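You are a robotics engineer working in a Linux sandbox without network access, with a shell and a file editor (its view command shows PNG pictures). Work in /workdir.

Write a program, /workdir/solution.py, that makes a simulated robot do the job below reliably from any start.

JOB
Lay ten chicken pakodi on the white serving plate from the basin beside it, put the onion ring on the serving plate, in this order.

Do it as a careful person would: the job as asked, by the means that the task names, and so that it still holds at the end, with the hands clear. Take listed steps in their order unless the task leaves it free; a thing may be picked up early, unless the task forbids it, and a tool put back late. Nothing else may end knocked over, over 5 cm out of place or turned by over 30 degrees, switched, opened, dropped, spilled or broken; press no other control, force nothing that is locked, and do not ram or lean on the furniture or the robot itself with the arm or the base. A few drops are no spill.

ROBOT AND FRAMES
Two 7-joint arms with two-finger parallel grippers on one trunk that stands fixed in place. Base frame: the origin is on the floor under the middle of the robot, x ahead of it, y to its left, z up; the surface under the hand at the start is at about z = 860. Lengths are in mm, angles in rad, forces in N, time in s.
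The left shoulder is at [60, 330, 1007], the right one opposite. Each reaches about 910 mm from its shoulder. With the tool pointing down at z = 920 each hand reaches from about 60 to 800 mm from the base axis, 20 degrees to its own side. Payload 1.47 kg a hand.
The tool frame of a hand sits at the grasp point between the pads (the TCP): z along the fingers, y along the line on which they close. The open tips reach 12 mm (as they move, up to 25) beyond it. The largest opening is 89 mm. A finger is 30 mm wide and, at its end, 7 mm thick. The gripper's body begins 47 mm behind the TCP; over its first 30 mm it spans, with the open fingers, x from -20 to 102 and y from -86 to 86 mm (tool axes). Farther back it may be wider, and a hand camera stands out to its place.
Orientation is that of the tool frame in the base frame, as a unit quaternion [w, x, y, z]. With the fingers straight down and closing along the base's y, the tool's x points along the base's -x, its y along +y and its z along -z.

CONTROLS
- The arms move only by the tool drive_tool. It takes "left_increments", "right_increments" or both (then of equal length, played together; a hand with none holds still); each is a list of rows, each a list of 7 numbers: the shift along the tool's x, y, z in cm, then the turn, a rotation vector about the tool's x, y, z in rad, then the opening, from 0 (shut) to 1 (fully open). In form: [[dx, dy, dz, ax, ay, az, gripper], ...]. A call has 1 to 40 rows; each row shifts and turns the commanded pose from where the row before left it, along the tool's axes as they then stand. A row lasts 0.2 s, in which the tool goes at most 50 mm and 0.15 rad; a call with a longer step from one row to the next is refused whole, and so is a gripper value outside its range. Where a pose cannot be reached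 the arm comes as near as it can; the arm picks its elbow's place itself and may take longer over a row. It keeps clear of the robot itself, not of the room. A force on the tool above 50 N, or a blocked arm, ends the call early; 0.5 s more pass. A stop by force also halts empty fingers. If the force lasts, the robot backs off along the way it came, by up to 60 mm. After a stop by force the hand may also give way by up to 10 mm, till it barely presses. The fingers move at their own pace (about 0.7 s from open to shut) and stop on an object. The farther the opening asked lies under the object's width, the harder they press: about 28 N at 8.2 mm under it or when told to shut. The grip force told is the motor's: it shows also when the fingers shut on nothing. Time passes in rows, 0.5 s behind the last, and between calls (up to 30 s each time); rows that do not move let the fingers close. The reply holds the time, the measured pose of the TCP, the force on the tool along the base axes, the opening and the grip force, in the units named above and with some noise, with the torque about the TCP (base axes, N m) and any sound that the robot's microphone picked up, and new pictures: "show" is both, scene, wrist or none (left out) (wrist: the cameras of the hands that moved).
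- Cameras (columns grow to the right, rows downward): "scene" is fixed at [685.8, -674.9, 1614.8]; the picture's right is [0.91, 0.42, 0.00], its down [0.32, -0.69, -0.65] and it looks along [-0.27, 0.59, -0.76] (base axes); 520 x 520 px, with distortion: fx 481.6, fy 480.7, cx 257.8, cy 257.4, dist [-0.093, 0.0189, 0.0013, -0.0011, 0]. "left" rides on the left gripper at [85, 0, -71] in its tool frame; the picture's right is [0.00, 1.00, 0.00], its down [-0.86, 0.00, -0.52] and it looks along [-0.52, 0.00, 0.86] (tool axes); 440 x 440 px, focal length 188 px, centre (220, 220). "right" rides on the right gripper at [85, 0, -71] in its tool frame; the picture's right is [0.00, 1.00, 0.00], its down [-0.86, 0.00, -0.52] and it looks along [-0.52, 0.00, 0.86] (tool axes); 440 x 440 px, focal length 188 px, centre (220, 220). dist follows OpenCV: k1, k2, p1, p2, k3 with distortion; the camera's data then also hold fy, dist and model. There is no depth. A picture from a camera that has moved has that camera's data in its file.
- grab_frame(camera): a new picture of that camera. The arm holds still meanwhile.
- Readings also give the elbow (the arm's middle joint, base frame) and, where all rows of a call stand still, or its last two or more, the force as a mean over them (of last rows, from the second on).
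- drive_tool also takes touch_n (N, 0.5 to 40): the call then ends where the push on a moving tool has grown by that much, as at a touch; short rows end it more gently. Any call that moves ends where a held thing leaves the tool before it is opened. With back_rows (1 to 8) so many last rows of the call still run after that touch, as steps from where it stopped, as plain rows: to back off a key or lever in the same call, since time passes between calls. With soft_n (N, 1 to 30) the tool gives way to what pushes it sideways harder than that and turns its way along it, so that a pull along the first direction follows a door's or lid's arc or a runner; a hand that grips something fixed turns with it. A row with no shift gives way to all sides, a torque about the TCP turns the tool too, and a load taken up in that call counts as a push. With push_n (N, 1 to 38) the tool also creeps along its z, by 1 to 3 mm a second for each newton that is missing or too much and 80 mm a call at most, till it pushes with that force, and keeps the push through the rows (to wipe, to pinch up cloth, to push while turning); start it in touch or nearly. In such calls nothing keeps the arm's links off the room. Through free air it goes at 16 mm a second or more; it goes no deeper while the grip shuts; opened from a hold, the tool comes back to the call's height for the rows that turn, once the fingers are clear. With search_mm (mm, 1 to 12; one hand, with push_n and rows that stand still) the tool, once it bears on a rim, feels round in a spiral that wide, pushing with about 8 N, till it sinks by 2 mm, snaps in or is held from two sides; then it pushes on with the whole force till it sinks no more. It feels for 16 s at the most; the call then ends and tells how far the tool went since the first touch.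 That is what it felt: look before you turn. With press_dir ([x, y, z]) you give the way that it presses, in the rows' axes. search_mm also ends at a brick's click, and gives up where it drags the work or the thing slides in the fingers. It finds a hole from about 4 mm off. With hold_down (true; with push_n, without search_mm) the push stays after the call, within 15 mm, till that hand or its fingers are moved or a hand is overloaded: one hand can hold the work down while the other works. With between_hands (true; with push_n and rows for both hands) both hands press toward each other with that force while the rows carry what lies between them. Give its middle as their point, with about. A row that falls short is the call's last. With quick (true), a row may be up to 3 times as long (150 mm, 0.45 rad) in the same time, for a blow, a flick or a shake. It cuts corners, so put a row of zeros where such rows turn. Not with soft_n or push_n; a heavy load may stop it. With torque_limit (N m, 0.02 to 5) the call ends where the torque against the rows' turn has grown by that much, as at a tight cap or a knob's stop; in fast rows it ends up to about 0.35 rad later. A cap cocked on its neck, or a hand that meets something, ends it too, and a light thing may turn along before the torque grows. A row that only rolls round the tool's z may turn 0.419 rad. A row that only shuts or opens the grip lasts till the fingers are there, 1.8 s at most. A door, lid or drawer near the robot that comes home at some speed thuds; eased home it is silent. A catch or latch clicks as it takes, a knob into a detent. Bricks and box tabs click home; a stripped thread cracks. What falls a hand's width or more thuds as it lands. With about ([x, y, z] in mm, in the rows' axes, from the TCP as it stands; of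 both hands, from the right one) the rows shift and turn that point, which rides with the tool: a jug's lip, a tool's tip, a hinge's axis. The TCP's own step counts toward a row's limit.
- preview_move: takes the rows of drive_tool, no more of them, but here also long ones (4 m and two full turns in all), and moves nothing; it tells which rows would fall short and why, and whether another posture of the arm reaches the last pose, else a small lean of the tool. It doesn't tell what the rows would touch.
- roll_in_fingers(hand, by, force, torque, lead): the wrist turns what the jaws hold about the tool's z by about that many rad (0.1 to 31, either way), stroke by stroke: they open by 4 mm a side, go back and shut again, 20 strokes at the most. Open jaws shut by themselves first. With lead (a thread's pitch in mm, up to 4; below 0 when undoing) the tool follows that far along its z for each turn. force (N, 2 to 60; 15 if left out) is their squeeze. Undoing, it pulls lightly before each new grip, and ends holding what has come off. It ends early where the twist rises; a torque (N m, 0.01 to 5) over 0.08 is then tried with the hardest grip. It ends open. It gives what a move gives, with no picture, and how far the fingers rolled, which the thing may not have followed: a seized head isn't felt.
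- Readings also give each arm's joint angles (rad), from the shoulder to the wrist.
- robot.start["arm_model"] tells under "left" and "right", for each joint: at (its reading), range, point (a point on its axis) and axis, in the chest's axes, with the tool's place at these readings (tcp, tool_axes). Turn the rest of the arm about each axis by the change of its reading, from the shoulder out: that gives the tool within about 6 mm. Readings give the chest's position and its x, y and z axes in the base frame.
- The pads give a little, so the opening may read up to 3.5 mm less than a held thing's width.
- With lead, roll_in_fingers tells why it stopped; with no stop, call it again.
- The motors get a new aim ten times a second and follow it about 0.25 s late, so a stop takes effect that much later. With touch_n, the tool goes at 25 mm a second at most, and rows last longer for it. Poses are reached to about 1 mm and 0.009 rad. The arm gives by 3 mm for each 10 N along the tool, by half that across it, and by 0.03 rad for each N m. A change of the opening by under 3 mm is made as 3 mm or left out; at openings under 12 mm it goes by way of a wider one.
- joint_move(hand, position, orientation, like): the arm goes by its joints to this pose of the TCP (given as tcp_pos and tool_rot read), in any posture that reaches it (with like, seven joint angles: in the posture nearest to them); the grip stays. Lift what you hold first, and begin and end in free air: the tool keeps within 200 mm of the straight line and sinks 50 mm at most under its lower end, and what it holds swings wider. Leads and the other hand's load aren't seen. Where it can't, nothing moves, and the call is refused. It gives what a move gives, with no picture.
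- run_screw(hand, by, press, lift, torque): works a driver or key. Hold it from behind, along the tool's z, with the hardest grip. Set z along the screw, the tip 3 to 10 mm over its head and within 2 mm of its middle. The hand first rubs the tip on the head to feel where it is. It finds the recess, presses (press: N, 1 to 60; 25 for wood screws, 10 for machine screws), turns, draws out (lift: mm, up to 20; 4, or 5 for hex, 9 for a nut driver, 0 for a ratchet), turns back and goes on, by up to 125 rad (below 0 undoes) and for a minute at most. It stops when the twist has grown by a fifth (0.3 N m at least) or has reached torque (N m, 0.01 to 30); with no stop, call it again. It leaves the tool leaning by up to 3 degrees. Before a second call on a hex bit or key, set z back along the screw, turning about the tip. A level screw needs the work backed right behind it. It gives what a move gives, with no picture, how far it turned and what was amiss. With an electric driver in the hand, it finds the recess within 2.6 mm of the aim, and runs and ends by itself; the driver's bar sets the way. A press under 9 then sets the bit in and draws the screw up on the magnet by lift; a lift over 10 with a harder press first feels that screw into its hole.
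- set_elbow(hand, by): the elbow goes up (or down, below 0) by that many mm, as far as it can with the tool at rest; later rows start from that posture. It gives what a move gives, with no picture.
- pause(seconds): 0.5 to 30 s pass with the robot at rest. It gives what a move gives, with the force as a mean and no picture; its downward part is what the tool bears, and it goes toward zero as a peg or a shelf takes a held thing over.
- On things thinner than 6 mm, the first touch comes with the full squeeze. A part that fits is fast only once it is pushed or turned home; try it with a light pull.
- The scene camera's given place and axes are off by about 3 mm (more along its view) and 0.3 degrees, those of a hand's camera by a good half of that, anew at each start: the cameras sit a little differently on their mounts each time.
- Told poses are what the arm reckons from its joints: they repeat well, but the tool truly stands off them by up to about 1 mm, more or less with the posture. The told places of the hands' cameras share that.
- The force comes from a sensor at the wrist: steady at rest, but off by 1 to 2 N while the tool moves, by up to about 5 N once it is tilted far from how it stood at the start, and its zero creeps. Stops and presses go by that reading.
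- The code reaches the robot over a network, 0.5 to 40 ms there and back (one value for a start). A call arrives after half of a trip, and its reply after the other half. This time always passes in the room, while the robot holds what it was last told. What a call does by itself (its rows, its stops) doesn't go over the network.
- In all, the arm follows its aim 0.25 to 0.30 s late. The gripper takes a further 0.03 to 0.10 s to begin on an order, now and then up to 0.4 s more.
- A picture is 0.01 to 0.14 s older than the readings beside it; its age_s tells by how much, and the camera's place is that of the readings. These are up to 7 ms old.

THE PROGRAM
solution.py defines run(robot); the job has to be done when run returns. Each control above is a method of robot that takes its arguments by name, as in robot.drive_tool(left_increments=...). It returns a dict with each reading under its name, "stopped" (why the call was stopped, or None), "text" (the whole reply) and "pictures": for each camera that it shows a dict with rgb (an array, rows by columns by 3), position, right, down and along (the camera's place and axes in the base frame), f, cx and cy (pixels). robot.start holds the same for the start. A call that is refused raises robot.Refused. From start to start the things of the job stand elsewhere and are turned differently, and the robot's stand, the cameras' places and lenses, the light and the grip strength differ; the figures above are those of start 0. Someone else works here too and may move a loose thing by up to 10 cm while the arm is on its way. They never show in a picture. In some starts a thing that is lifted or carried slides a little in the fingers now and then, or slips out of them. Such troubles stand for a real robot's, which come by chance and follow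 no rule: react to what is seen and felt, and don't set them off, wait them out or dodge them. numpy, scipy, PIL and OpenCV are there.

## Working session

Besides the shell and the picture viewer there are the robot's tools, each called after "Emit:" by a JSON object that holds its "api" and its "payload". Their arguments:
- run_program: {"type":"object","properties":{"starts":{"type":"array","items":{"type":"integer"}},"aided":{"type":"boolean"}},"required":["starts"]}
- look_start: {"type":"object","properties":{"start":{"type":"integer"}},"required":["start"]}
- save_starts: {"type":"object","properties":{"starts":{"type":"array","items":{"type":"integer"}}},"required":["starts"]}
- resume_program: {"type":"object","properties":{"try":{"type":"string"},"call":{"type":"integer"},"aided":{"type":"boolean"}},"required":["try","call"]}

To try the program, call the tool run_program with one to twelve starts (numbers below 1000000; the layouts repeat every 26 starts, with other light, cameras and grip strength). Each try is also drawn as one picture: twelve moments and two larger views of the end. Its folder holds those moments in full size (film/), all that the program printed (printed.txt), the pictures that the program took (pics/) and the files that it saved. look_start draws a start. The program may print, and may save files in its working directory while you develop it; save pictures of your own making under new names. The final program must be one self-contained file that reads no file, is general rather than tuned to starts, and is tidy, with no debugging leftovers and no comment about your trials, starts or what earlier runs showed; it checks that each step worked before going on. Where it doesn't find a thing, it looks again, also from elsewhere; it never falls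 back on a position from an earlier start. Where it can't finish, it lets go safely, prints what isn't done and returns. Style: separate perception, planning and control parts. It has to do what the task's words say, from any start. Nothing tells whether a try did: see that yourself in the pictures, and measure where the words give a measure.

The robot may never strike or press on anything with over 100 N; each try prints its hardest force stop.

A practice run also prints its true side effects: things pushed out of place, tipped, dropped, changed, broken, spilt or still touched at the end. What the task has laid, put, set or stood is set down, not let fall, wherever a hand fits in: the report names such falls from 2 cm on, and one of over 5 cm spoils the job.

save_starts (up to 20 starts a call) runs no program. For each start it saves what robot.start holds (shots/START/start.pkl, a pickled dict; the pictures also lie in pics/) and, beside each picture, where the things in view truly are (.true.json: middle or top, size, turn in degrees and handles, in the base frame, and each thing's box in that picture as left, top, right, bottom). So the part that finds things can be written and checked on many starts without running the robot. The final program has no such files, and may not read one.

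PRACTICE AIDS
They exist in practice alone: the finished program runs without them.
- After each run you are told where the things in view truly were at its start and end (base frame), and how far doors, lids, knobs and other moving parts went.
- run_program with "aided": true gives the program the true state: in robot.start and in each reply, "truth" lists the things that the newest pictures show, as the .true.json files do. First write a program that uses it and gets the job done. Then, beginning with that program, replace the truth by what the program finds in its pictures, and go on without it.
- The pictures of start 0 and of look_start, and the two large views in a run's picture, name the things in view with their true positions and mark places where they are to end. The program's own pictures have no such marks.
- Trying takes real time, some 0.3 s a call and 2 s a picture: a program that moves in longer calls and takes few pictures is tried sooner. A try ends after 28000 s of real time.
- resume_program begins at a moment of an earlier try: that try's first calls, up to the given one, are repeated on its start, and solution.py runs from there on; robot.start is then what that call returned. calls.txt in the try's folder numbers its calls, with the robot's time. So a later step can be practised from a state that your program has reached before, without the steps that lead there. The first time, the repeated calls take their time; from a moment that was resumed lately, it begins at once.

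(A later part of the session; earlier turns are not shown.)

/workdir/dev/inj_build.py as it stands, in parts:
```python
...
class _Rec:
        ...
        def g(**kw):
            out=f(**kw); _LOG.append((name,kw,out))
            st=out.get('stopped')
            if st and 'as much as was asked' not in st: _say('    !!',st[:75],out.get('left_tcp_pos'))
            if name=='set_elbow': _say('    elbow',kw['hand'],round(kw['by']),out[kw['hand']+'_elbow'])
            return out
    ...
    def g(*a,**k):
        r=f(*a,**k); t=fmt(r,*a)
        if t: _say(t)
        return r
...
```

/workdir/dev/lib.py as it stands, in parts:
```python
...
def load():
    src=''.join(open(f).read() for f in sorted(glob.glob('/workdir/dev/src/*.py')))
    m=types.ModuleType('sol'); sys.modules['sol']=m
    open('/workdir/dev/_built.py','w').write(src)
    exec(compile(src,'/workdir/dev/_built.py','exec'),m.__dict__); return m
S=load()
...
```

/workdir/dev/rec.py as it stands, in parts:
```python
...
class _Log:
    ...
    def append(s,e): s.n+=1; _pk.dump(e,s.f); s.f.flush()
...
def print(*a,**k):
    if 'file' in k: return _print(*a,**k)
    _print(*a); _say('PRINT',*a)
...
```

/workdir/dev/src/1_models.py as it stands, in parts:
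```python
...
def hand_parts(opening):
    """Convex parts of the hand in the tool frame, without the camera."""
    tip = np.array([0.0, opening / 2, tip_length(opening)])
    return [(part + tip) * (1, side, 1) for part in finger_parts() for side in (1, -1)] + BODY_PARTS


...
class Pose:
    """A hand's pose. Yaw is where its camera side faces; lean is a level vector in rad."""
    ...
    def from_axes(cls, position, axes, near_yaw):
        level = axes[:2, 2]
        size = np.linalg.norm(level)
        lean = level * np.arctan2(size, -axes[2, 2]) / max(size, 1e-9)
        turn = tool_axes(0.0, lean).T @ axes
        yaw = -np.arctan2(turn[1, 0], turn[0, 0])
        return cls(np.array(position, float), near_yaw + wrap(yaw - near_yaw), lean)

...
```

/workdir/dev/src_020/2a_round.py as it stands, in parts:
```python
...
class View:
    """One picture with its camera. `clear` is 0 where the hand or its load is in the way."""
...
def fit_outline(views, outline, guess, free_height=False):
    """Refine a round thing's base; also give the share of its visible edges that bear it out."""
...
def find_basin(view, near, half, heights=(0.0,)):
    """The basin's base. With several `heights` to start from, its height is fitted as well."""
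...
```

Emit:
{"api": "run_program", "payload": {"starts": [7804,7807,7809,7810,7812,7815,7818,7823,7800,7806]}}

```text
start 7804: the program ran to its end; ended at 726 s after 490 calls; force stops 0; side effects: none; picture: runs/025_start7804/film.png
truly, at the start (base frame, mm): serving plate middle [620.0, 200.0, 871.0], turned -90.0 degrees; chicken pakodi middle [612.0, -115.0, 877.0], turned 47.0 degrees; chicken pakodi middle [549.0, -39.0, 875.0], turned -152.0 degrees; chicken pakodi middle [503.0, -114.0, 875.0], turned -45.0 degrees; chicken pakodi middle [582.0, -62.0, 876.0], turned 160.0 degrees; chicken pakodi middle [499.0, -48.0, 876.0], turned -113.0 degrees; chicken pakodi middle [557.0, -120.0, 873.0], turned -4.0 degrees; chicken pakodi middle [534.0, -13.0, 885.0], turned -152.0 degrees; chicken pakodi middle [516.0, -147.0, 879.0], turned 5.0 degrees; chicken pakodi middle [588.0, -96.0, 883.0], turned 60.0 degrees; chicken pakodi middle [529.0, -105.0, 875.0], turned 66.0 degrees; chicken pakodi middle [585.0, -151.0, 880.0], turned 25.0 degrees; chicken pakodi middle [602.0, -35.0, 883.0], turned 139.0 degrees; onion ring middle [415.0, -450.0, 887.0], turned -85.0 degrees; pakodi basin middle [552.0, -83.0, 904.0], turned -84.0 degrees; onion slice middle [459.0, -343.0, 882.0], turned -129.0 degrees
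truly, at the end (base frame, mm): serving plate middle [619.0, 198.0, 871.0], turned -91.0 degrees; chicken pakodi middle [640.0, 179.0, 878.0], turned 63.0 degrees; chicken pakodi middle [591.0, 227.0, 876.0], turned -145.0 degrees; chicken pakodi middle [682.0, 237.0, 882.0], turned 2.0 degrees; chicken pakodi middle [570.0, 259.0, 885.0], turned -108.0 degrees; chicken pakodi middle [624.0, 266.0, 881.0], turned -18.0 degrees; chicken pakodi middle [627.0, 218.0, 873.0], turned 23.0 degrees; chicken pakodi middle [530.0, -18.0, 882.0], turned -151.0 degrees; chicken pakodi middle [661.0, 212.0, 878.0], turned -173.0 degrees; chicken pakodi middle [687.0, 192.0, 881.0], turned 87.0 degrees; chicken pakodi middle [654.0, 243.0, 876.0], turned 84.0 degrees; chicken pakodi middle [574.0, -155.0, 877.0], turned 18.0 degrees; chicken pakodi middle [649.0, 138.0, 887.0], turned 148.0 degrees; onion ring middle [580.0, 181.0, 872.0], turned -28.0 degrees; onion slice middle [459.0, -343.0, 882.0], turned -129.0 degrees; onion slice middle [485.0, -374.0, 882.0], turned -89.0 degrees
truly, parts that move: middle table drawer slides from 0 (shut) to 330 (open) mm: 0 at the start, 0 to 0 on the way, 0 at the end; left table drawer slides from 0 (shut) to 330 (open) mm: 0 at the start, 0 to 0 on the way, 0 at the end

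start 7807: the program ran to its end; ended at 655 s after 445 calls; force stops 0; side effects: none; picture: runs/025_start7807/film.png
truly, at the start (base frame, mm): serving plate middle [593.0, 252.0, 871.0], turned -85.0 degrees; chicken pakodi middle [637.0, -68.0, 877.0], turned 41.0 degrees; chicken pakodi middle [583.0, 14.0, 875.0], turned -158.0 degrees; chicken pakodi middle [529.0, -56.0, 875.0], turned -51.0 degrees; chicken pakodi middle [613.0, -12.0, 876.0], turned 154.0 degrees; chicken pakodi middle [533.0, 10.0, 876.0], turned -119.0 degrees; chicken pakodi middle [583.0, -67.0, 873.0], turned -10.0 degrees; chicken pakodi middle [571.0, 41.0, 885.0], turned -158.0 degrees; chicken pakodi middle [539.0, -90.0, 879.0], turned -1.0 degrees; chicken pakodi middle [616.0, -46.0, 883.0], turned 54.0 degrees; chicken pakodi middle [556.0, -49.0, 875.0], turned 60.0 degrees; chicken pakodi middle [607.0, -101.0, 880.0], turned 19.0 degrees; chicken pakodi middle [636.0, 12.0, 883.0], turned 133.0 degrees; onion ring middle [429.0, -391.0, 887.0], turned -98.0 degrees; onion slice middle [496.0, -296.0, 882.0], turned -142.0 degrees; onion slice middle [514.0, -332.0, 882.0], turned -102.0 degrees
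truly, at the end (base frame, mm): serving plate middle [593.0, 252.0, 871.0], turned -86.0 degrees; chicken pakodi middle [519.0, 255.0, 885.0], turned 51.0 degrees; chicken pakodi middle [592.0, 252.0, 876.0], turned -77.0 degrees; chicken pakodi middle [656.0, 299.0, 884.0], turned 1.0 degrees; chicken pakodi middle [548.0, 283.0, 877.0], turned 142.0 degrees; chicken pakodi middle [645.0, 259.0, 878.0], turned 104.0 degrees; chicken pakodi middle [568.0, 308.0, 875.0], turned -15.0 degrees; chicken pakodi middle [596.0, 318.0, 886.0], turned 120.0 degrees; chicken pakodi middle [539.0, -85.0, 879.0], turned -2.0 degrees; chicken pakodi middle [656.0, 217.0, 883.0], turned 54.0 degrees; chicken pakodi middle [626.0, 301.0, 877.0], turned 95.0 degrees; chicken pakodi middle [607.0, -96.0, 879.0], turned 21.0 degrees; chicken pakodi middle [613.0, 191.0, 886.0], turned -169.0 degrees; onion ring middle [561.0, 223.0, 872.0], turned -36.0 degrees; onion slice middle [506.0, -381.0, 882.0], turned -9.0 degrees; onion slice middle [496.0, -296.0, 882.0], turned -142.0 degrees
truly, parts that move: middle table drawer slides from 0 (shut) to 330 (open) mm: 0 at the start, 0 to 0 on the way, 0 at the end

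start 7809: the program ran to its end; ended at 675 s after 453 calls; force stops 0; side effects: none; picture: runs/025_start7809/film.png
truly, at the start (base frame, mm): serving plate middle [620.0, 350.0, 871.0], turned -90.0 degrees; chicken pakodi middle [606.0, 40.0, 877.0], turned 43.0 degrees; chicken pakodi middle [549.0, 121.0, 875.0], turned -157.0 degrees; chicken pakodi middle [498.0, 49.0, 875.0], turned -50.0 degrees; chicken pakodi middle [580.0, 95.0, 876.0], turned 156.0 degrees; chicken pakodi middle [499.0, 115.0, 876.0], turned -117.0 degrees; chicken pakodi middle [551.0, 40.0, 873.0], turned -8.0 degrees; chicken pakodi middle [536.0, 148.0, 885.0], turned -156.0 degrees; chicken pakodi middle [508.0, 15.0, 879.0], turned 1.0 degrees; chicken pakodi middle [584.0, 61.0, 883.0], turned 55.0 degrees; chicken pakodi middle [524.0, 57.0, 875.0], turned 61.0 degrees; chicken pakodi middle [577.0, 7.0, 880.0], turned 21.0 degrees; chicken pakodi middle [602.0, 121.0, 883.0], turned 135.0 degrees; onion ring middle [549.0, -292.0, 887.0], turned -98.0 degrees; pakodi basin middle [549.0, 76.0, 904.0], turned -88.0 degrees; onion slice middle [616.0, -198.0, 882.0], turned -142.0 degrees
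truly, at the end (base frame, mm): serving plate middle [621.0, 348.0, 871.0], turned -89.0 degrees; chicken pakodi middle [626.0, 313.0, 879.0], turned 22.0 degrees; chicken pakodi middle [611.0, 404.0, 877.0], turned -174.0 degrees; chicken pakodi middle [678.0, 378.0, 879.0], turned -45.0 degrees; chicken pakodi middle [641.0, 280.0, 882.0], turned 24.0 degrees; chicken pakodi middle [644.0, 357.0, 877.0], turned -160.0 degrees; chicken pakodi middle [663.0, 314.0, 874.0], turned 23.0 degrees; chicken pakodi middle [512.0, 141.0, 883.0], turned -150.0 degrees; chicken pakodi middle [696.0, 334.0, 886.0], turned -99.0 degrees; chicken pakodi middle [656.0, 399.0, 884.0], turned 50.0 degrees; chicken pakodi middle [675.0, 347.0, 876.0], turned 75.0 degrees; chicken pakodi middle [569.0, 11.0, 877.0], turned 22.0 degrees; chicken pakodi middle [592.0, 290.0, 886.0], turned -173.0 degrees; onion ring middle [577.0, 331.0, 874.0], turned 58.0 degrees; right table drawer middle [428.0, -320.0, 743.0], slid to 0.0 (shut 0.0, open 330.0); onion slice middle [626.0, -283.0, 882.0], turned -10.0 degrees
truly, parts that move: right table drawer slides from 0 (shut) to 330 (open) mm: 0 at the start, 0 to 0 on the way, 0 at the end; middle table drawer slides from 0 (shut) to 330 (open) mm: 0 at the start, 0 to 0 on the way, 0 at the end

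start 7810: the simulator could not run this start; take another

start 7812: the program ran to its end; ended at 677 s after 464 calls; force stops 0; side effects: none; picture: runs/025_start7812/film.png
truly, at the start (base frame, mm): serving plate middle [644.0, 411.0, 871.0], turned -83.0 degrees; chicken pakodi middle [710.0, 77.0, 877.0], turned 38.0 degrees; chicken pakodi middle [661.0, 163.0, 875.0], turned -162.0 degrees; chicken pakodi middle [603.0, 95.0, 875.0], turned -54.0 degrees; chicken pakodi middle [689.0, 134.0, 876.0], turned 151.0 degrees; chicken pakodi middle [610.0, 161.0, 876.0], turned -122.0 degrees; chicken pakodi middle [656.0, 81.0, 873.0], turned -13.0 degrees; chicken pakodi middle [650.0, 190.0, 885.0], turned -161.0 degrees; chicken pakodi middle [611.0, 61.0, 879.0], turned -4.0 degrees; chicken pakodi middle [690.0, 100.0, 883.0], turned 50.0 degrees; chicken pakodi middle [630.0, 101.0, 875.0], turned 56.0 degrees; chicken pakodi middle [679.0, 46.0, 880.0], turned 16.0 degrees; chicken pakodi middle [714.0, 157.0, 883.0], turned 130.0 degrees; onion ring middle [533.0, -254.0, 887.0], turned -88.0 degrees; onion slice middle [583.0, -150.0, 882.0], turned -132.0 degrees; onion slice middle [607.0, -182.0, 882.0], turned -93.0 degrees
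truly, at the end (base frame, mm): serving plate middle [645.0, 413.0, 871.0], turned -84.0 degrees; chicken pakodi middle [714.0, 71.0, 877.0], turned 51.0 degrees; chicken pakodi middle [663.0, 393.0, 876.0], turned 173.0 degrees; chicken pakodi middle [706.0, 389.0, 879.0], turned -74.0 degrees; chicken pakodi middle [686.0, 363.0, 882.0], turned -155.0 degrees; chicken pakodi middle [713.0, 426.0, 882.0], turned -150.0 degrees; chicken pakodi middle [636.0, 358.0, 874.0], turned 73.0 degrees; chicken pakodi middle [643.0, 456.0, 881.0], turned 173.0 degrees; chicken pakodi middle [692.0, 466.0, 883.0], turned -14.0 degrees; chicken pakodi middle [594.0, 468.0, 888.0], turned -149.0 degrees; chicken pakodi middle [679.0, 436.0, 876.0], turned 59.0 degrees; chicken pakodi middle [678.0, 45.0, 879.0], turned 18.0 degrees; chicken pakodi middle [600.0, 366.0, 886.0], turned 140.0 degrees; onion ring middle [613.0, 411.0, 872.0], turned 63.0 degrees; onion slice middle [607.0, -231.0, 882.0], turned 0.0 degrees; small chopping board middle [613.0, -267.0, 870.0], turned -90.0 degrees
truly, parts that move: middle table drawer slides from 0 (shut) to 330 (open) mm: 0 at the start, 0 to 0 on the way, 0 at the end

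start 7815: the program ran to its end; ended at 665 s after 459 calls; force stops 0; side effects: none; picture: runs/025_start7815/film.png
truly, at the start (base frame, mm): serving plate middle [620.0, 250.0, 871.0], turned -90.0 degrees; chicken pakodi middle [705.0, -58.0, 877.0], turned 41.0 degrees; chicken pakodi middle [651.0, 25.0, 875.0], turned -159.0 degrees; chicken pakodi middle [597.0, -45.0, 875.0], turned -52.0 degrees; chicken pakodi middle [681.0, -2.0, 876.0], turned 154.0 degrees; chicken pakodi middle [601.0, 21.0, 876.0], turned -119.0 degrees; chicken pakodi middle [650.0, -57.0, 873.0], turned -11.0 degrees; chicken pakodi middle [639.0, 52.0, 885.0], turned -158.0 degrees; chicken pakodi middle [607.0, -80.0, 879.0], turned -1.0 degrees; chicken pakodi middle [684.0, -36.0, 883.0], turned 53.0 degrees; chicken pakodi middle [624.0, -39.0, 875.0], turned 59.0 degrees; chicken pakodi middle [675.0, -91.0, 880.0], turned 19.0 degrees; chicken pakodi middle [705.0, 22.0, 883.0], turned 133.0 degrees; onion ring middle [481.0, -345.0, 887.0], turned -113.0 degrees; onion slice middle [570.0, -271.0, 882.0], turned -157.0 degrees; onion slice middle [578.0, -310.0, 882.0], turned -117.0 degrees
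truly, at the end (base frame, mm): serving plate middle [624.0, 251.0, 871.0], turned -89.0 degrees; chicken pakodi middle [644.0, 238.0, 878.0], turned -83.0 degrees; chicken pakodi middle [573.0, 298.0, 880.0], turned -158.0 degrees; chicken pakodi middle [686.0, 292.0, 882.0], turned -26.0 degrees; chicken pakodi middle [671.0, 207.0, 880.0], turned 71.0 degrees; chicken pakodi middle [631.0, 325.0, 883.0], turned -10.0 degrees; chicken pakodi middle [694.0, 252.0, 879.0], turned -20.0 degrees; chicken pakodi middle [612.0, 44.0, 881.0], turned -159.0 degrees; chicken pakodi middle [661.0, 271.0, 881.0], turned -134.0 degrees; chicken pakodi middle [616.0, 277.0, 879.0], turned 159.0 degrees; chicken pakodi middle [655.0, 299.0, 877.0], turned 60.0 degrees; chicken pakodi middle [681.0, -80.0, 877.0], turned 24.0 degrees; chicken pakodi middle [637.0, 177.0, 889.0], turned -168.0 degrees; onion ring middle [591.0, 243.0, 872.0], turned -65.0 degrees; onion slice middle [558.0, -355.0, 882.0], turned -25.0 degrees; small chopping board middle [549.0, -390.0, 870.0], turned -115.0 degrees
truly, parts that move: middle table drawer slides from 0 (shut) to 330 (open) mm: 0 at the start, 0 to 0 on the way, 0 at the end

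start 7818: the program ran to its end; ended at 603 s after 430 calls; force stops 0; side effects: none; picture: runs/025_start7818/film.png
truly, at the start (base frame, mm): serving plate middle [620.0, 300.0, 871.0], turned -90.0 degrees; chicken pakodi middle [626.0, -8.0, 877.0], turned 41.0 degrees; chicken pakodi middle [572.0, 75.0, 875.0], turned -159.0 degrees; chicken pakodi middle [518.0, 5.0, 875.0], turned -52.0 degrees; chicken pakodi middle [602.0, 48.0, 876.0], turned 154.0 degrees; chicken pakodi middle [522.0, 71.0, 876.0], turned -119.0 degrees; chicken pakodi middle [571.0, -6.0, 873.0], turned -11.0 degrees; chicken pakodi middle [560.0, 102.0, 885.0], turned -158.0 degrees; chicken pakodi middle [528.0, -29.0, 879.0], turned -1.0 degrees; chicken pakodi middle [605.0, 14.0, 883.0], turned 53.0 degrees; chicken pakodi middle [545.0, 12.0, 875.0], turned 59.0 degrees; chicken pakodi middle [596.0, -40.0, 880.0], turned 19.0 degrees; chicken pakodi middle [625.0, 72.0, 883.0], turned 133.0 degrees; onion ring middle [479.0, -340.0, 887.0], turned -103.0 degrees; onion slice middle [554.0, -251.0, 882.0], turned -146.0 degrees; onion slice middle [569.0, -288.0, 882.0], turned -107.0 degrees
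truly, at the end (base frame, mm): serving plate middle [625.0, 297.0, 871.0], turned -89.0 degrees; chicken pakodi middle [629.0, -12.0, 877.0], turned 59.0 degrees; chicken pakodi middle [628.0, 353.0, 876.0], turned -145.0 degrees; chicken pakodi middle [689.0, 275.0, 880.0], turned -42.0 degrees; chicken pakodi middle [663.0, 250.0, 879.0], turned -128.0 degrees; chicken pakodi middle [674.0, 345.0, 881.0], turned -60.0 degrees; chicken pakodi middle [623.0, 241.0, 874.0], turned 95.0 degrees; chicken pakodi middle [587.0, 243.0, 886.0], turned 139.0 degrees; chicken pakodi middle [694.0, 301.0, 882.0], turned -49.0 degrees; chicken pakodi middle [632.0, 289.0, 879.0], turned 62.0 degrees; chicken pakodi middle [665.0, 298.0, 876.0], turned 95.0 degrees; chicken pakodi middle [595.0, -39.0, 879.0], turned 20.0 degrees; chicken pakodi middle [599.0, 362.0, 888.0], turned 55.0 degrees; onion ring middle [581.0, 313.0, 874.0], turned 46.0 degrees; onion slice middle [557.0, -336.0, 882.0], turned -14.0 degrees; small chopping board middle [554.0, -372.0, 870.0], turned -105.0 degrees
truly, parts that move: middle table drawer slides from 0 (shut) to 330 (open) mm: 0 at the start, 0 to 0 on the way, 0 at the end

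start 7823: the program ran to its end; ended at 280 s after 191 calls; force stops 0; side effects: none; picture: runs/025_start7823/film.png
truly, at the start (base frame, mm): serving plate middle [620.0, 300.0, 871.0], turned -90.0 degrees; chicken pakodi middle [668.0, -24.0, 877.0], turned 42.0 degrees; chicken pakodi middle [612.0, 58.0, 875.0], turned -158.0 degrees; chicken pakodi middle [560.0, -13.0, 875.0], turned -51.0 degrees; chicken pakodi middle [643.0, 32.0, 876.0], turned 155.0 degrees; chicken pakodi middle [562.0, 53.0, 876.0], turned -118.0 degrees; chicken pakodi middle [613.0, -23.0, 873.0], turned -9.0 degrees; chicken pakodi middle [600.0, 85.0, 885.0], turned -157.0 degrees; chicken pakodi middle [570.0, -47.0, 879.0], turned 0.0 degrees; chicken pakodi middle [646.0, -2.0, 883.0], turned 54.0 degrees; chicken pakodi middle [587.0, -6.0, 875.0], turned 60.0 degrees; chicken pakodi middle [638.0, -57.0, 880.0], turned 20.0 degrees; chicken pakodi middle [666.0, 57.0, 883.0], turned 134.0 degrees; onion ring middle [508.0, -315.0, 887.0], turned -110.0 degrees; pakodi basin middle [612.0, 13.0, 904.0], turned -89.0 degrees; onion slice middle [593.0, -237.0, 882.0], turned -154.0 degrees
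truly, at the end (base frame, mm): serving plate middle [620.0, 300.0, 871.0], turned -90.0 degrees; chicken pakodi middle [671.0, -24.0, 877.0], turned 40.0 degrees; chicken pakodi middle [615.0, 60.0, 875.0], turned -156.0 degrees; chicken pakodi middle [676.0, 329.0, 878.0], turned 87.0 degrees; chicken pakodi middle [646.0, 35.0, 876.0], turned 150.0 degrees; chicken pakodi middle [666.0, 252.0, 881.0], turned 123.0 degrees; chicken pakodi middle [621.0, -16.0, 873.0], turned -33.0 degrees; chicken pakodi middle [602.0, 87.0, 885.0], turned -155.0 degrees; chicken pakodi middle [571.0, -46.0, 879.0], turned 0.0 degrees; chicken pakodi middle [655.0, 1.0, 883.0], turned 59.0 degrees; chicken pakodi middle [670.0, 295.0, 876.0], turned 92.0 degrees; chicken pakodi middle [639.0, -55.0, 879.0], turned 21.0 degrees; chicken pakodi middle [668.0, 58.0, 884.0], turned 130.0 degrees; onion ring middle [508.0, -315.0, 887.0], turned -110.0 degrees; small chopping board middle [578.0, -357.0, 870.0], turned -112.0 degrees; onion slice middle [585.0, -322.0, 882.0], turned -22.0 degrees
truly, parts that move: middle table drawer slides from 0 (shut) to 330 (open) mm: 0 at the start, 0 to 0 on the way, 0 at the end
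Stopped: a dish cannot be made out clearly
Not done: ten pakodi on the plate; the onion ring on the plate

start 7800: the program ran to its end; ended at 890 s after 573 calls; force stops 0; side effects: none; picture: runs/025_start7800/film.png
truly, at the start (base frame, mm): serving plate middle [612.0, 201.0, 871.0], turned -84.0 degrees; chicken pakodi middle [676.0, -124.0, 877.0], turned 43.0 degrees; chicken pakodi middle [619.0, -43.0, 875.0], turned -157.0 degrees; chicken pakodi middle [567.0, -114.0, 875.0], turned -50.0 degrees; chicken pakodi middle [650.0, -68.0, 876.0], turned 155.0 degrees; chicken pakodi middle [569.0, -48.0, 876.0], turned -117.0 degrees; chicken pakodi middle [621.0, -124.0, 873.0], turned -9.0 degrees; chicken pakodi middle [606.0, -16.0, 885.0], turned -156.0 degrees; chicken pakodi middle [578.0, -148.0, 879.0], turned 1.0 degrees; chicken pakodi middle [654.0, -102.0, 883.0], turned 55.0 degrees; chicken pakodi middle [594.0, -107.0, 875.0], turned 61.0 degrees; chicken pakodi middle [647.0, -157.0, 880.0], turned 21.0 degrees; chicken pakodi middle [673.0, -43.0, 883.0], turned 135.0 degrees; onion ring middle [548.0, -423.0, 887.0], turned -93.0 degrees; pakodi basin middle [619.0, -88.0, 904.0], turned -88.0 degrees; onion slice middle [607.0, -323.0, 882.0], turned -137.0 degrees
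truly, at the end (base frame, mm): serving plate middle [612.0, 199.0, 871.0], turned -87.0 degrees; chicken pakodi middle [646.0, 151.0, 880.0], turned 84.0 degrees; chicken pakodi middle [614.0, 126.0, 881.0], turned -166.0 degrees; chicken pakodi middle [673.0, 221.0, 879.0], turned 19.0 degrees; chicken pakodi middle [646.0, -75.0, 876.0], turned 144.0 degrees; chicken pakodi middle [634.0, 264.0, 881.0], turned -176.0 degrees; chicken pakodi middle [609.0, 215.0, 873.0], turned -142.0 degrees; chicken pakodi middle [641.0, 200.0, 886.0], turned 95.0 degrees; chicken pakodi middle [678.0, 190.0, 882.0], turned -10.0 degrees; chicken pakodi middle [582.0, 254.0, 880.0], turned -128.0 degrees; chicken pakodi middle [656.0, 241.0, 878.0], turned 54.0 degrees; chicken pakodi middle [548.0, 220.0, 882.0], turned 22.0 degrees; chicken pakodi middle [669.0, -44.0, 882.0], turned 129.0 degrees; onion ring middle [582.0, 172.0, 872.0], turned -42.0 degrees; onion slice middle [607.0, -323.0, 882.0], turned -137.0 degrees; onion slice middle [624.0, -406.0, 882.0], turned -5.0 degrees
truly, parts that move: middle table drawer slides from 0 (shut) to 330 (open) mm: 0 at the start, 0 to 0 on the way, 0 at the end

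start 7806: the program ran to its end; ended at 756 s after 509 calls; force stops 0; side effects: none; picture: runs/025_start7806/film.png
truly, at the start (base frame, mm): serving plate middle [670.0, 400.0, 871.0], turned -90.0 degrees; chicken pakodi middle [680.0, 82.0, 877.0], turned 41.0 degrees; chicken pakodi middle [625.0, 164.0, 875.0], turned -158.0 degrees; chicken pakodi middle [572.0, 94.0, 875.0], turned -51.0 degrees; chicken pakodi middle [656.0, 138.0, 876.0], turned 154.0 degrees; chicken pakodi middle [575.0, 160.0, 876.0], turned -119.0 degrees; chicken pakodi middle [625.0, 83.0, 873.0], turned -10.0 degrees; chicken pakodi middle [613.0, 191.0, 885.0], turned -158.0 degrees; chicken pakodi middle [582.0, 60.0, 879.0], turned -1.0 degrees; chicken pakodi middle [658.0, 103.0, 883.0], turned 54.0 degrees; chicken pakodi middle [599.0, 101.0, 875.0], turned 59.0 degrees; chicken pakodi middle [650.0, 49.0, 880.0], turned 19.0 degrees; chicken pakodi middle [679.0, 162.0, 883.0], turned 133.0 degrees; onion ring middle [602.0, -245.0, 887.0], turned -83.0 degrees; onion slice middle [642.0, -136.0, 882.0], turned -126.0 degrees; pakodi basin middle [624.0, 119.0, 904.0], turned -90.0 degrees
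truly, at the end (base frame, mm): serving plate middle [667.0, 402.0, 871.0], turned -89.0 degrees; chicken pakodi middle [704.0, 347.0, 881.0], turned 48.0 degrees; chicken pakodi middle [655.0, 457.0, 877.0], turned -140.0 degrees; chicken pakodi middle [723.0, 425.0, 877.0], turned 114.0 degrees; chicken pakodi middle [665.0, 340.0, 879.0], turned -61.0 degrees; chicken pakodi middle [734.0, 383.0, 881.0], turned -91.0 degrees; chicken pakodi middle [685.0, 386.0, 874.0], turned 10.0 degrees; chicken pakodi middle [625.0, 346.0, 887.0], turned 129.0 degrees; chicken pakodi middle [584.0, 52.0, 879.0], turned -2.0 degrees; chicken pakodi middle [704.0, 456.0, 882.0], turned 163.0 degrees; chicken pakodi middle [704.0, 408.0, 876.0], turned 127.0 degrees; chicken pakodi middle [644.0, 40.0, 877.0], turned 17.0 degrees; chicken pakodi middle [613.0, 466.0, 892.0], turned 140.0 degrees; onion ring middle [651.0, 410.0, 872.0], turned -111.0 degrees
truly, parts that move: middle table drawer slides from 0 (shut) to 330 (open) mm: 0 at the start, 0 to 0 on the way, 0 at the end; left table drawer slides from 0 (shut) to 330 (open) mm: 0 at the start, 0 to 0 on the way, 0 at the end
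```

```bash
cd /workdir && cat > dev/t46.py <<'E'
import sys,glob,json; sys.path.insert(0,'/workdir/dev')
from lib import *
def pic_views(run,side='left'):
    out=[]
    for f in sorted(glob.glob(f'/workdir/runs/{run}/pics/*{side}.json'),key=lambda f:int(f.split('/')[-1].split('_')[0]))[1:]:
        j=json.load(open(f)); j['rgb']=cv2.imread(f[:-4]+'png')[...,::-1]
        cam=np.column_stack([j['right'],j['down'],j['along']]); c=np.array([[0,1,0],[-0.857,0,-0.515],[-0.515,0,0.857]]).T
        ax=Rotation.from_matrix(cam@c.T).as_matrix(); P=S.Pose.from_axes(np.array(j['position'])-ax@S.CAMERA_IN_TOOL,ax,0)
        v=S.View(j,P,S.hand_parts(88.9)); v.call=int(f.split('/')[-1].split('_')[0]); out.append(v)
    return out
if __name__=='__main__':
    V=pic_views('025_start7823'); b=np.array([615,15,860.])
    for v in V[-22:]:
        r=S.find_basin(v,b,130); 
        if r is not None: b=r
        f=S.fit_outline([v],S.BASIN,b); g=S.fit_outline([v],S.BASIN_RIM,b)
        print(v.call,v.position.round(),None if r is None else r[:2].round(1),f[0][:2].round(1),'%.2f'%f[1],'rim %.2f'%g[1])
    cv2.imwrite('dev/o.png',np.hstack([v.rgb[:360,30:410] for v in V[-4:]]).astype(np.uint8)[...,::-1])
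E
python dev/t46.py
```

```text
145 [ 578.   -7. 1066.] [612.   14.3] [612.1  14.3] 0.52 rim 0.89
147 [ 647.   -6. 1066.] None [613.7  12.9] 0.49 rim 0.00
150 [ 646.   90. 1023.] [614.4  15. ] [614.4  15. ] 0.50 rim 0.00
157 [ 646.  365. 1017.] [649.4 138.3] [649.3 138.5] 0.26 rim 0.72
166 [ 645.  298. 1066.] [601.2 236.5] [600.9 236.6] 0.23 rim 0.77
168 [ 627.  334. 1066.] None [603.4 238.8] 0.22 rim 0.53
170 [ 623.  264. 1066.] [548.9 298.1] [548.5 298.2] 0.19 rim 0.73
173 [ 665.  181. 1036.] [677.5 406.2] [676.6 404. ] 0.29 rim 0.70
180 [ 647.  298. 1067.] None [679.8 404.1] 0.18 rim 0.47
185 [ 618. -199. 1138.] None [677.5 406.2] 0.00 rim 0.00
187 [ 620.   -0. 1136.] None [675.7 408.8] 0.17 rim 0.00
189 [ 620.  199. 1137.] None [676.6 408.4] 0.20 rim 0.54
191 [ 620.  400. 1136.] [676.2 342.8] [675.6 343.7] 0.21 rim 0.72
193 [ 482. -201. 1136.] None [676.2 342.8] 0.00 rim 0.00
196 [ 596. -294. 1080.] None [676.2 342.8] 0.00 rim 0.00
199 [ 643.  304. 1065.] None [674.2 342.2] 0.22 rim 0.56
204 [ 618. -199. 1138.] None [676.2 342.8] 0.00 rim 0.00
206 [ 620.    0. 1136.] None [676.3 342.6] 0.12 rim 0.00
208 [ 620.  200. 1137.] [674.5 254.8] [672.9 254.8] 0.18 rim 0.78
210 [ 620.  400. 1137.] [678.8 321.7] [678.9 321. ] 0.21 rim 0.81
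212 [ 646.  298. 1066.] None [677.4 321.2] 0.19 rim 0.62
217 [ 643.  303. 1065.] None [677.9 322.1] 0.15 rim 0.63
```

View /workdir/dev/o.png

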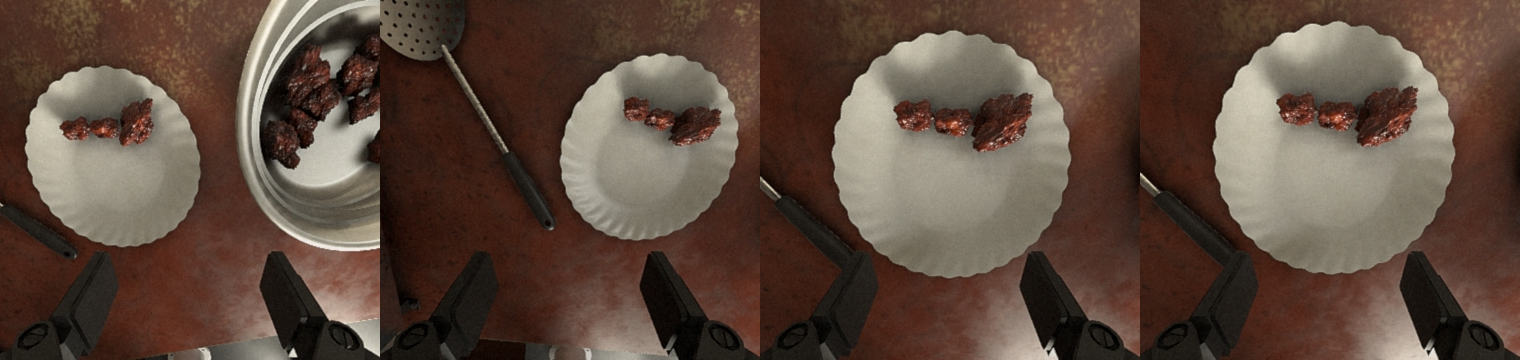

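```bash
cd /workdir && ls dev/src && wc -l dev/src/*.py && cat dev/src/2a_round.py && cat dev/t46.py
```

```text
1_models.py
2a_round.py
2b_pile.py
3a_reach.py
3b_grasp.py
3c_place.py
3d_rake.py
4_control.py
4b_skills.py
5_job.py
  254 dev/src/1_models.py
  246 dev/src/2a_round.py
  128 dev/src/2b_pile.py
   44 dev/src/3a_reach.py
  191 dev/src/3b_grasp.py
   88 dev/src/3c_place.py
  100 dev/src/3d_rake.py
  109 dev/src/4_control.py
   74 dev/src/4b_skills.py
  369 dev/src/5_job.py
 1603 total
# ----------------------------------------------------------------------------
# Perception
# ----------------------------------------------------------------------------


def blur(image, sigma):
    return cv2.GaussianBlur(np.asarray(image, np.float32), (0, 0), sigma)


def masked_blur(image, mask, sigma):
    return blur(image * mask, sigma) / np.maximum(blur(mask, sigma), 1e-6)


class View:
    """One picture with its camera. `clear` is 0 where the hand or its load is in the way."""

    def __init__(self, picture, pose=None, parts=(), mount_error=np.zeros(3)):
        self.rgb = picture["rgb"].astype(np.float32)
        self.pose = pose
        self.position = np.array(picture["position"], float)
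        self.axes = np.column_stack([picture["right"], picture["down"], picture["along"]])
        self.focal = np.array([picture["f"], picture.get("fy", picture["f"])], float)
        self.centre = np.array([picture["cx"], picture["cy"]], float) - 0.5
        self.distortion = picture.get("dist")
        self.clear = np.ones(self.rgb.shape[:2], np.float32)
        if pose is not None:
            self.position = self.position + pose.axes @ mount_error
        for part in parts:
            self.hide(pose.to_base(part))

    @cached_property
    def light(self):
        return np.log(self.rgb[..., 1:].mean(-1) + 10)

    @cached_property
    def pink(self):
        """Blue over green: of all that is on the counter, only red onion has more blue."""
        soft = blur(self.rgb, 0.6)
        return 4.0 * np.log((soft[..., 2] + 15) / (soft[..., 1] + 15))

    @cached_property
    def onion(self):
        return self.light + self.pink

    def hide(self, body):
        """Mark what a convex body covers as out of sight."""
        corners = body[(body - self.position) @ self.axes[:, 2] > 5.0]
        if len(corners) > 2:
            outline = cv2.convexHull(self.project(corners).astype(np.int32))
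            cv2.fillConvexPoly(self.clear, outline, 0.0)
            cv2.polylines(self.clear, [outline], True, 0.0, 8)

    def project(self, points):
        local = ((points - self.position) @ self.axes).astype(np.float32)
        flat = local[..., :2] / np.maximum(local[..., 2:], 1.0)
        if self.distortion is not None:
            k1, k2, p1, p2, k3 = self.distortion
            x, y = np.clip(flat[..., 0], -1.3, 1.3), np.clip(flat[..., 1], -1.3, 1.3)
            r2 = x * x + y * y
            gain = 1 + r2 * (k1 + r2 * (k2 + r2 * k3))
            flat = np.stack([x * gain + 2 * p1 * x * y + p2 * (r2 + 2 * x * x),
                             y * gain + 2 * p2 * x * y + p1 * (r2 + 2 * y * y)], -1)
        return (flat * self.focal + self.centre).astype(np.float32)

    def rays(self, pixels):
        flat = (pixels - self.centre) / self.focal
        if self.distortion is not None:
            flat = cv2.undistortPoints(flat.reshape(-1, 1, 2), np.eye(3),
                                       np.array(self.distortion, float)).reshape(flat.shape)
        return np.concatenate([flat, np.ones_like(flat[..., :1])], -1) @ self.axes.T

    def sample(self, image, points):
        """The image's values at a 2-D array of points, and which of them are in sight."""
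        pixels = self.project(points)
        values = cv2.remap(image, pixels, None, cv2.INTER_LINEAR, borderMode=cv2.BORDER_REPLICATE)
        return values, cv2.remap(self.clear, pixels, None, cv2.INTER_LINEAR) > 0.99


def circle_points(centre, radii, count):
    """Points on level circles, indexed [radius, angle]."""
    spokes = direction(np.arange(count) * 2 * np.pi / count)
    level = np.multiply.outer(np.asarray(radii, float), spokes)
    return centre + np.concatenate([level, np.zeros_like(level[..., :1])], -1)


def outline_votes(view, outline, near, half, step=2.0):
    """How well the outline fits, for a grid of places of its base round `near`."""
    margin = int(np.ceil(max(edge[1] for edge in outline.edges) / step)) + 2
    grid = level_grid(near, (round(half / step) + margin) * step, near[2], step)
    offsets = level_grid((0, 0), margin * step, 0, step)[..., :2]
    distance = np.linalg.norm(offsets, axis=-1) + 1e-6
    votes = 0.0
    for height, radius, sign in outline.edges:
        values, seen = view.sample(getattr(view, outline.channel), grid + height * UP)
        slope = np.dstack(np.gradient(blur(values, 0.7)))
        slope *= (ndimage.binary_erosion(seen) / (np.linalg.norm(slope, axis=-1) + 0.03))[..., None]
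        band = np.exp(-0.5 * ((distance - radius) / (0.7 * step)) ** 2)
        kernel = sign * offsets * (band / distance / band.sum())[..., None]
        votes = votes + sum(cv2.filter2D(slope[..., i], -1, kernel[..., i]) for i in (0, 1))
    inner = (slice(margin, -margin),) * 2
    return grid[inner], votes[inner] / len(outline.edges)


def strongest_peaks(grid, votes, count, least=0.0):
    rows, columns = np.nonzero((votes == ndimage.maximum_filter(votes, 9)) & (votes > least))
    order = np.argsort(-votes[rows, columns])[:count]
    return grid[rows[order], columns[order]]


def edge_misfits(view, outline, base, search):
    """For each spoke in sight: how far the edge lies outside the outline, and how a shift moves it."""
    steps = np.arange(-search, search + 0.01, 0.4)
    misfits, effects, strengths = [], [], []
    for height, radius, sign in outline.edges:
        centre = base + height * UP
        points = circle_points(centre, radius + steps, 96)
        values, seen = view.sample(getattr(view, outline.channel), points)
        slope = sign * ndimage.gaussian_filter1d(values, 1.5, axis=0, order=1, mode="nearest") / 0.4
        weights = np.maximum(slope - 0.6 * slope.max(0), 0) * (abs(steps[:, None] - steps[slope.argmax(0)]) < 2)
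        spokes = direction(np.arange(96) * 2 * np.pi / 96)
        ray = points[len(steps) // 2] - view.position
        rise = -(spokes * ray[:, :2]).sum(1) / ray[:, 2]
        keep = seen.all(0)
        misfits.append((steps @ weights / (weights.sum(0) + 1e-9))[keep])
        effects.append(np.column_stack([spokes, rise])[keep])
        strengths.append(slope.max(0)[keep])
    return np.concatenate(misfits), np.concatenate(effects), np.concatenate(strengths)


def fit_outline(views, outline, guess, free_height=False):
    """Refine a round thing's base; also give the share of its visible edges that bear it out."""
    base, free = np.array(guess, float), 3 if free_height else 2
    support = 0.0
    for search in (5.2, 4.0, 4.0, 3.2):
        found = [edge_misfits(view, outline, base, search) for view in views]
        misfit, effect, strength = (np.concatenate(column) for column in zip(*found))
        if len(misfit) < 25:
            return base, 0.0
        sharp = strength > 0.03
        shift = np.zeros(free)
        for _ in range(4):
            weight = sharp / (1 + ((misfit - effect[:, :free] @ shift) / outline.tolerance) ** 2)
            weighted = effect[:, :free].T * weight
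            shift = np.linalg.solve(weighted @ effect[:, :free] + 0.05 * np.eye(free), weighted @ misfit)
        base[:free] += shift
        support = np.mean(sharp & (abs(misfit - effect[:, :free] @ shift) < outline.tolerance))
    return base, support


def find_basin(view, near, half, heights=(0.0,)):
    """The basin's base. With several `heights` to start from, its height is fitted as well."""
    fits = []
    for height in heights:
        start = at_height(near, COUNTER_Z + height)
        grid, votes = outline_votes(view, BASIN, start, half)
        votes += 0.3 * outline_votes(view, BASIN_RIM, start, half)[1]
        fits += [fit_outline([view], BASIN, peak, len(heights) > 1) for peak in strongest_peaks(grid, votes, 3)]
    for base, support in sorted(fits, key=lambda fit: -fit[1]):
        if support > 0.5 or (support > 0.12 and fit_outline([view], BASIN_RIM, base)[1] > 0.68):
            return base
    return None


def has_white_border(view, base):
    """Whether the border of the disc at `base` is mostly of one light, pale colour, as the plate's is."""
    inside, seen = view.sample(view.rgb, circle_points(base + 18 * UP, np.arange(76, 106, 4), 48))
    around, seen_around = view.sample(view.light, circle_points(base + 18 * UP, (122, 128), 48))
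    if seen.sum() < 40 or not seen_around.any():
        return False
    light = np.log(inside[seen][:, 1:].mean(-1) + 10)
    pale = inside[seen][light >= np.median(light)]
    upper, middle = np.percentile(light, (85, 60))
    return (upper - middle < 0.2 and middle - np.median(around[seen_around]) > 0.25
            and np.median(pale.min(-1) / pale.max(-1).clip(1)) > 0.6)


def find_plate(view, near, half):
    grid, votes = outline_votes(view, PLATE, at_height(near, COUNTER_Z), half)
    for peak in strongest_peaks(grid, votes, 4):
        base, support = fit_outline([view], PLATE, peak)
        if support > 0.55 and has_white_border(view, base):
            return base
    return None


def find_dish(view, dish, half):
    return (find_basin if dish.outline is BASIN else find_plate)(view, dish.base, half)


def has_moved(view, dish):
    """Whether the view shows that the dish is no longer where it was found."""
    if len(edge_misfits(view, dish.outline, dish.base, 5.2)[0]) < 25:
        return False
    base, support = fit_outline([view], dish.outline, dish.base)
    return support < 0.3 or np.linalg.norm(base - dish.base) > 4.0


def ring_contrast(view, channel, base):
    """How far the ring's cut face stands out from its hole and its surroundings, most of the way round."""
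    values, seen = view.sample(channel, circle_points(base + RING_HEIGHT * UP, (0, 6, 15, 18, 21, 29), 32))
    face = values[2:5].max(0)
    contrast = np.minimum(face - values[:2].min(), face - values[5])[seen.all(0)]
    return np.percentile(contrast, 20) if len(contrast) > 20 else 0.0


def find_ring(view, near, half, among_slices=True):
    """The onion ring's base, at the height of `near`. Away from the slices it may also lie aslant."""
    least_vote, channel, least_contrast = (0.78, view.onion, 0.5) if among_slices else (0.5, view.pink, 0.15)
    grid, votes = outline_votes(view, RING, near, half)
    for peak in strongest_peaks(grid, votes, 6, least_vote):
        base, support = fit_outline([view], RING, peak)
        if support > 0.4 and ring_contrast(view, channel, base) > least_contrast:
            return base
    return None


def ring_from(sights):
    """The ring's base from (view, ring seen) pairs: where their lines of sight cross. None if they miss."""
    eyes = np.array([view.position for view, _ in sights])
    rays = np.array([seen for _, seen in sights]) + RING_HEIGHT * UP - eyes
    across = np.array([np.eye(3) - np.outer(ray, ray) / (ray @ ray) for ray in rays])
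    top = np.linalg.solve(across.sum(0), (across @ eyes[..., None]).sum(0)[:, 0])
    misses = np.linalg.norm(across @ (top - eyes)[..., None], axis=1)
    if misses.max() > 4.0 or not COUNTER_Z < top[2] < COUNTER_Z + 70.0:
        return None
    return at_height(top, max(top[2] - RING_HEIGHT, COUNTER_Z))


def slices_near(view, ring):
    """Points over the other bits of onion round the ring."""
    face = view.sample(view.pink, circle_points(ring + RING_HEIGHT * UP, (15, 18), 32))[0]
    grid = level_grid(ring, 100.0, ring[2] + 12.0, 1.0)
    pink, seen = view.sample(view.pink, grid)
    onion = ndimage.binary_opening(seen & (pink > np.median(face) - 0.1), iterations=2)
    return grid[onion & (np.linalg.norm(grid - ring, axis=-1) > RING_RADIUS + 12.0)]


def mount_error_from(sights):
    """The hand camera's offset in the tool frame, from (view, basin seen) pairs at several yaws."""
    middle = at_height(np.mean([seen for _, seen in sights], 0), COUNTER_Z)
    rows = [np.column_stack([np.eye(3)[:, :2], -view.pose.axes]) for view, _ in sights]
    values = [seen - middle for _, seen in sights]
    prior = np.diag([0.01, 0.01, 0.2, 0.2, 0.2])
    return np.linalg.lstsq(np.vstack(rows + [prior]), np.concatenate(values + [np.zeros(5)]), rcond=None)[0][2:]


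import sys,glob,json; sys.path.insert(0,'/workdir/dev')
from lib import *
def pic_views(run,side='left'):
    out=[]
    for f in sorted(glob.glob(f'/workdir/runs/{run}/pics/*{side}.json'),key=lambda f:int(f.split('/')[-1].split('_')[0]))[1:]:
        j=json.load(open(f)); j['rgb']=cv2.imread(f[:-4]+'png')[...,::-1]
        cam=np.column_stack([j['right'],j['down'],j['along']]); c=np.array([[0,1,0],[-0.857,0,-0.515],[-0.515,0,0.857]]).T
        ax=Rotation.from_matrix(cam@c.T).as_matrix(); P=S.Pose.from_axes(np.array(j['position'])-ax@S.CAMERA_IN_TOOL,ax,0)
        v=S.View(j,P,S.hand_parts(88.9)); v.call=int(f.split('/')[-1].split('_')[0]); out.append(v)
    return out
if __name__=='__main__':
    V=pic_views('025_start7823'); b=np.array([615,15,860.])
    for v in V[-22:]:
        r=S.find_basin(v,b,130); 
        if r is not None: b=r
        f=S.fit_outline([v],S.BASIN,b); g=S.fit_outline([v],S.BASIN_RIM,b)
        print(v.call,v.position.round(),None if r is None else r[:2].round(1),f[0][:2].round(1),'%.2f'%f[1],'rim %.2f'%g[1])
    cv2.imwrite('dev/o.png',np.hstack([v.rgb[:360,30:410] for v in V[-4:]]).astype(np.uint8)[...,::-1])
```

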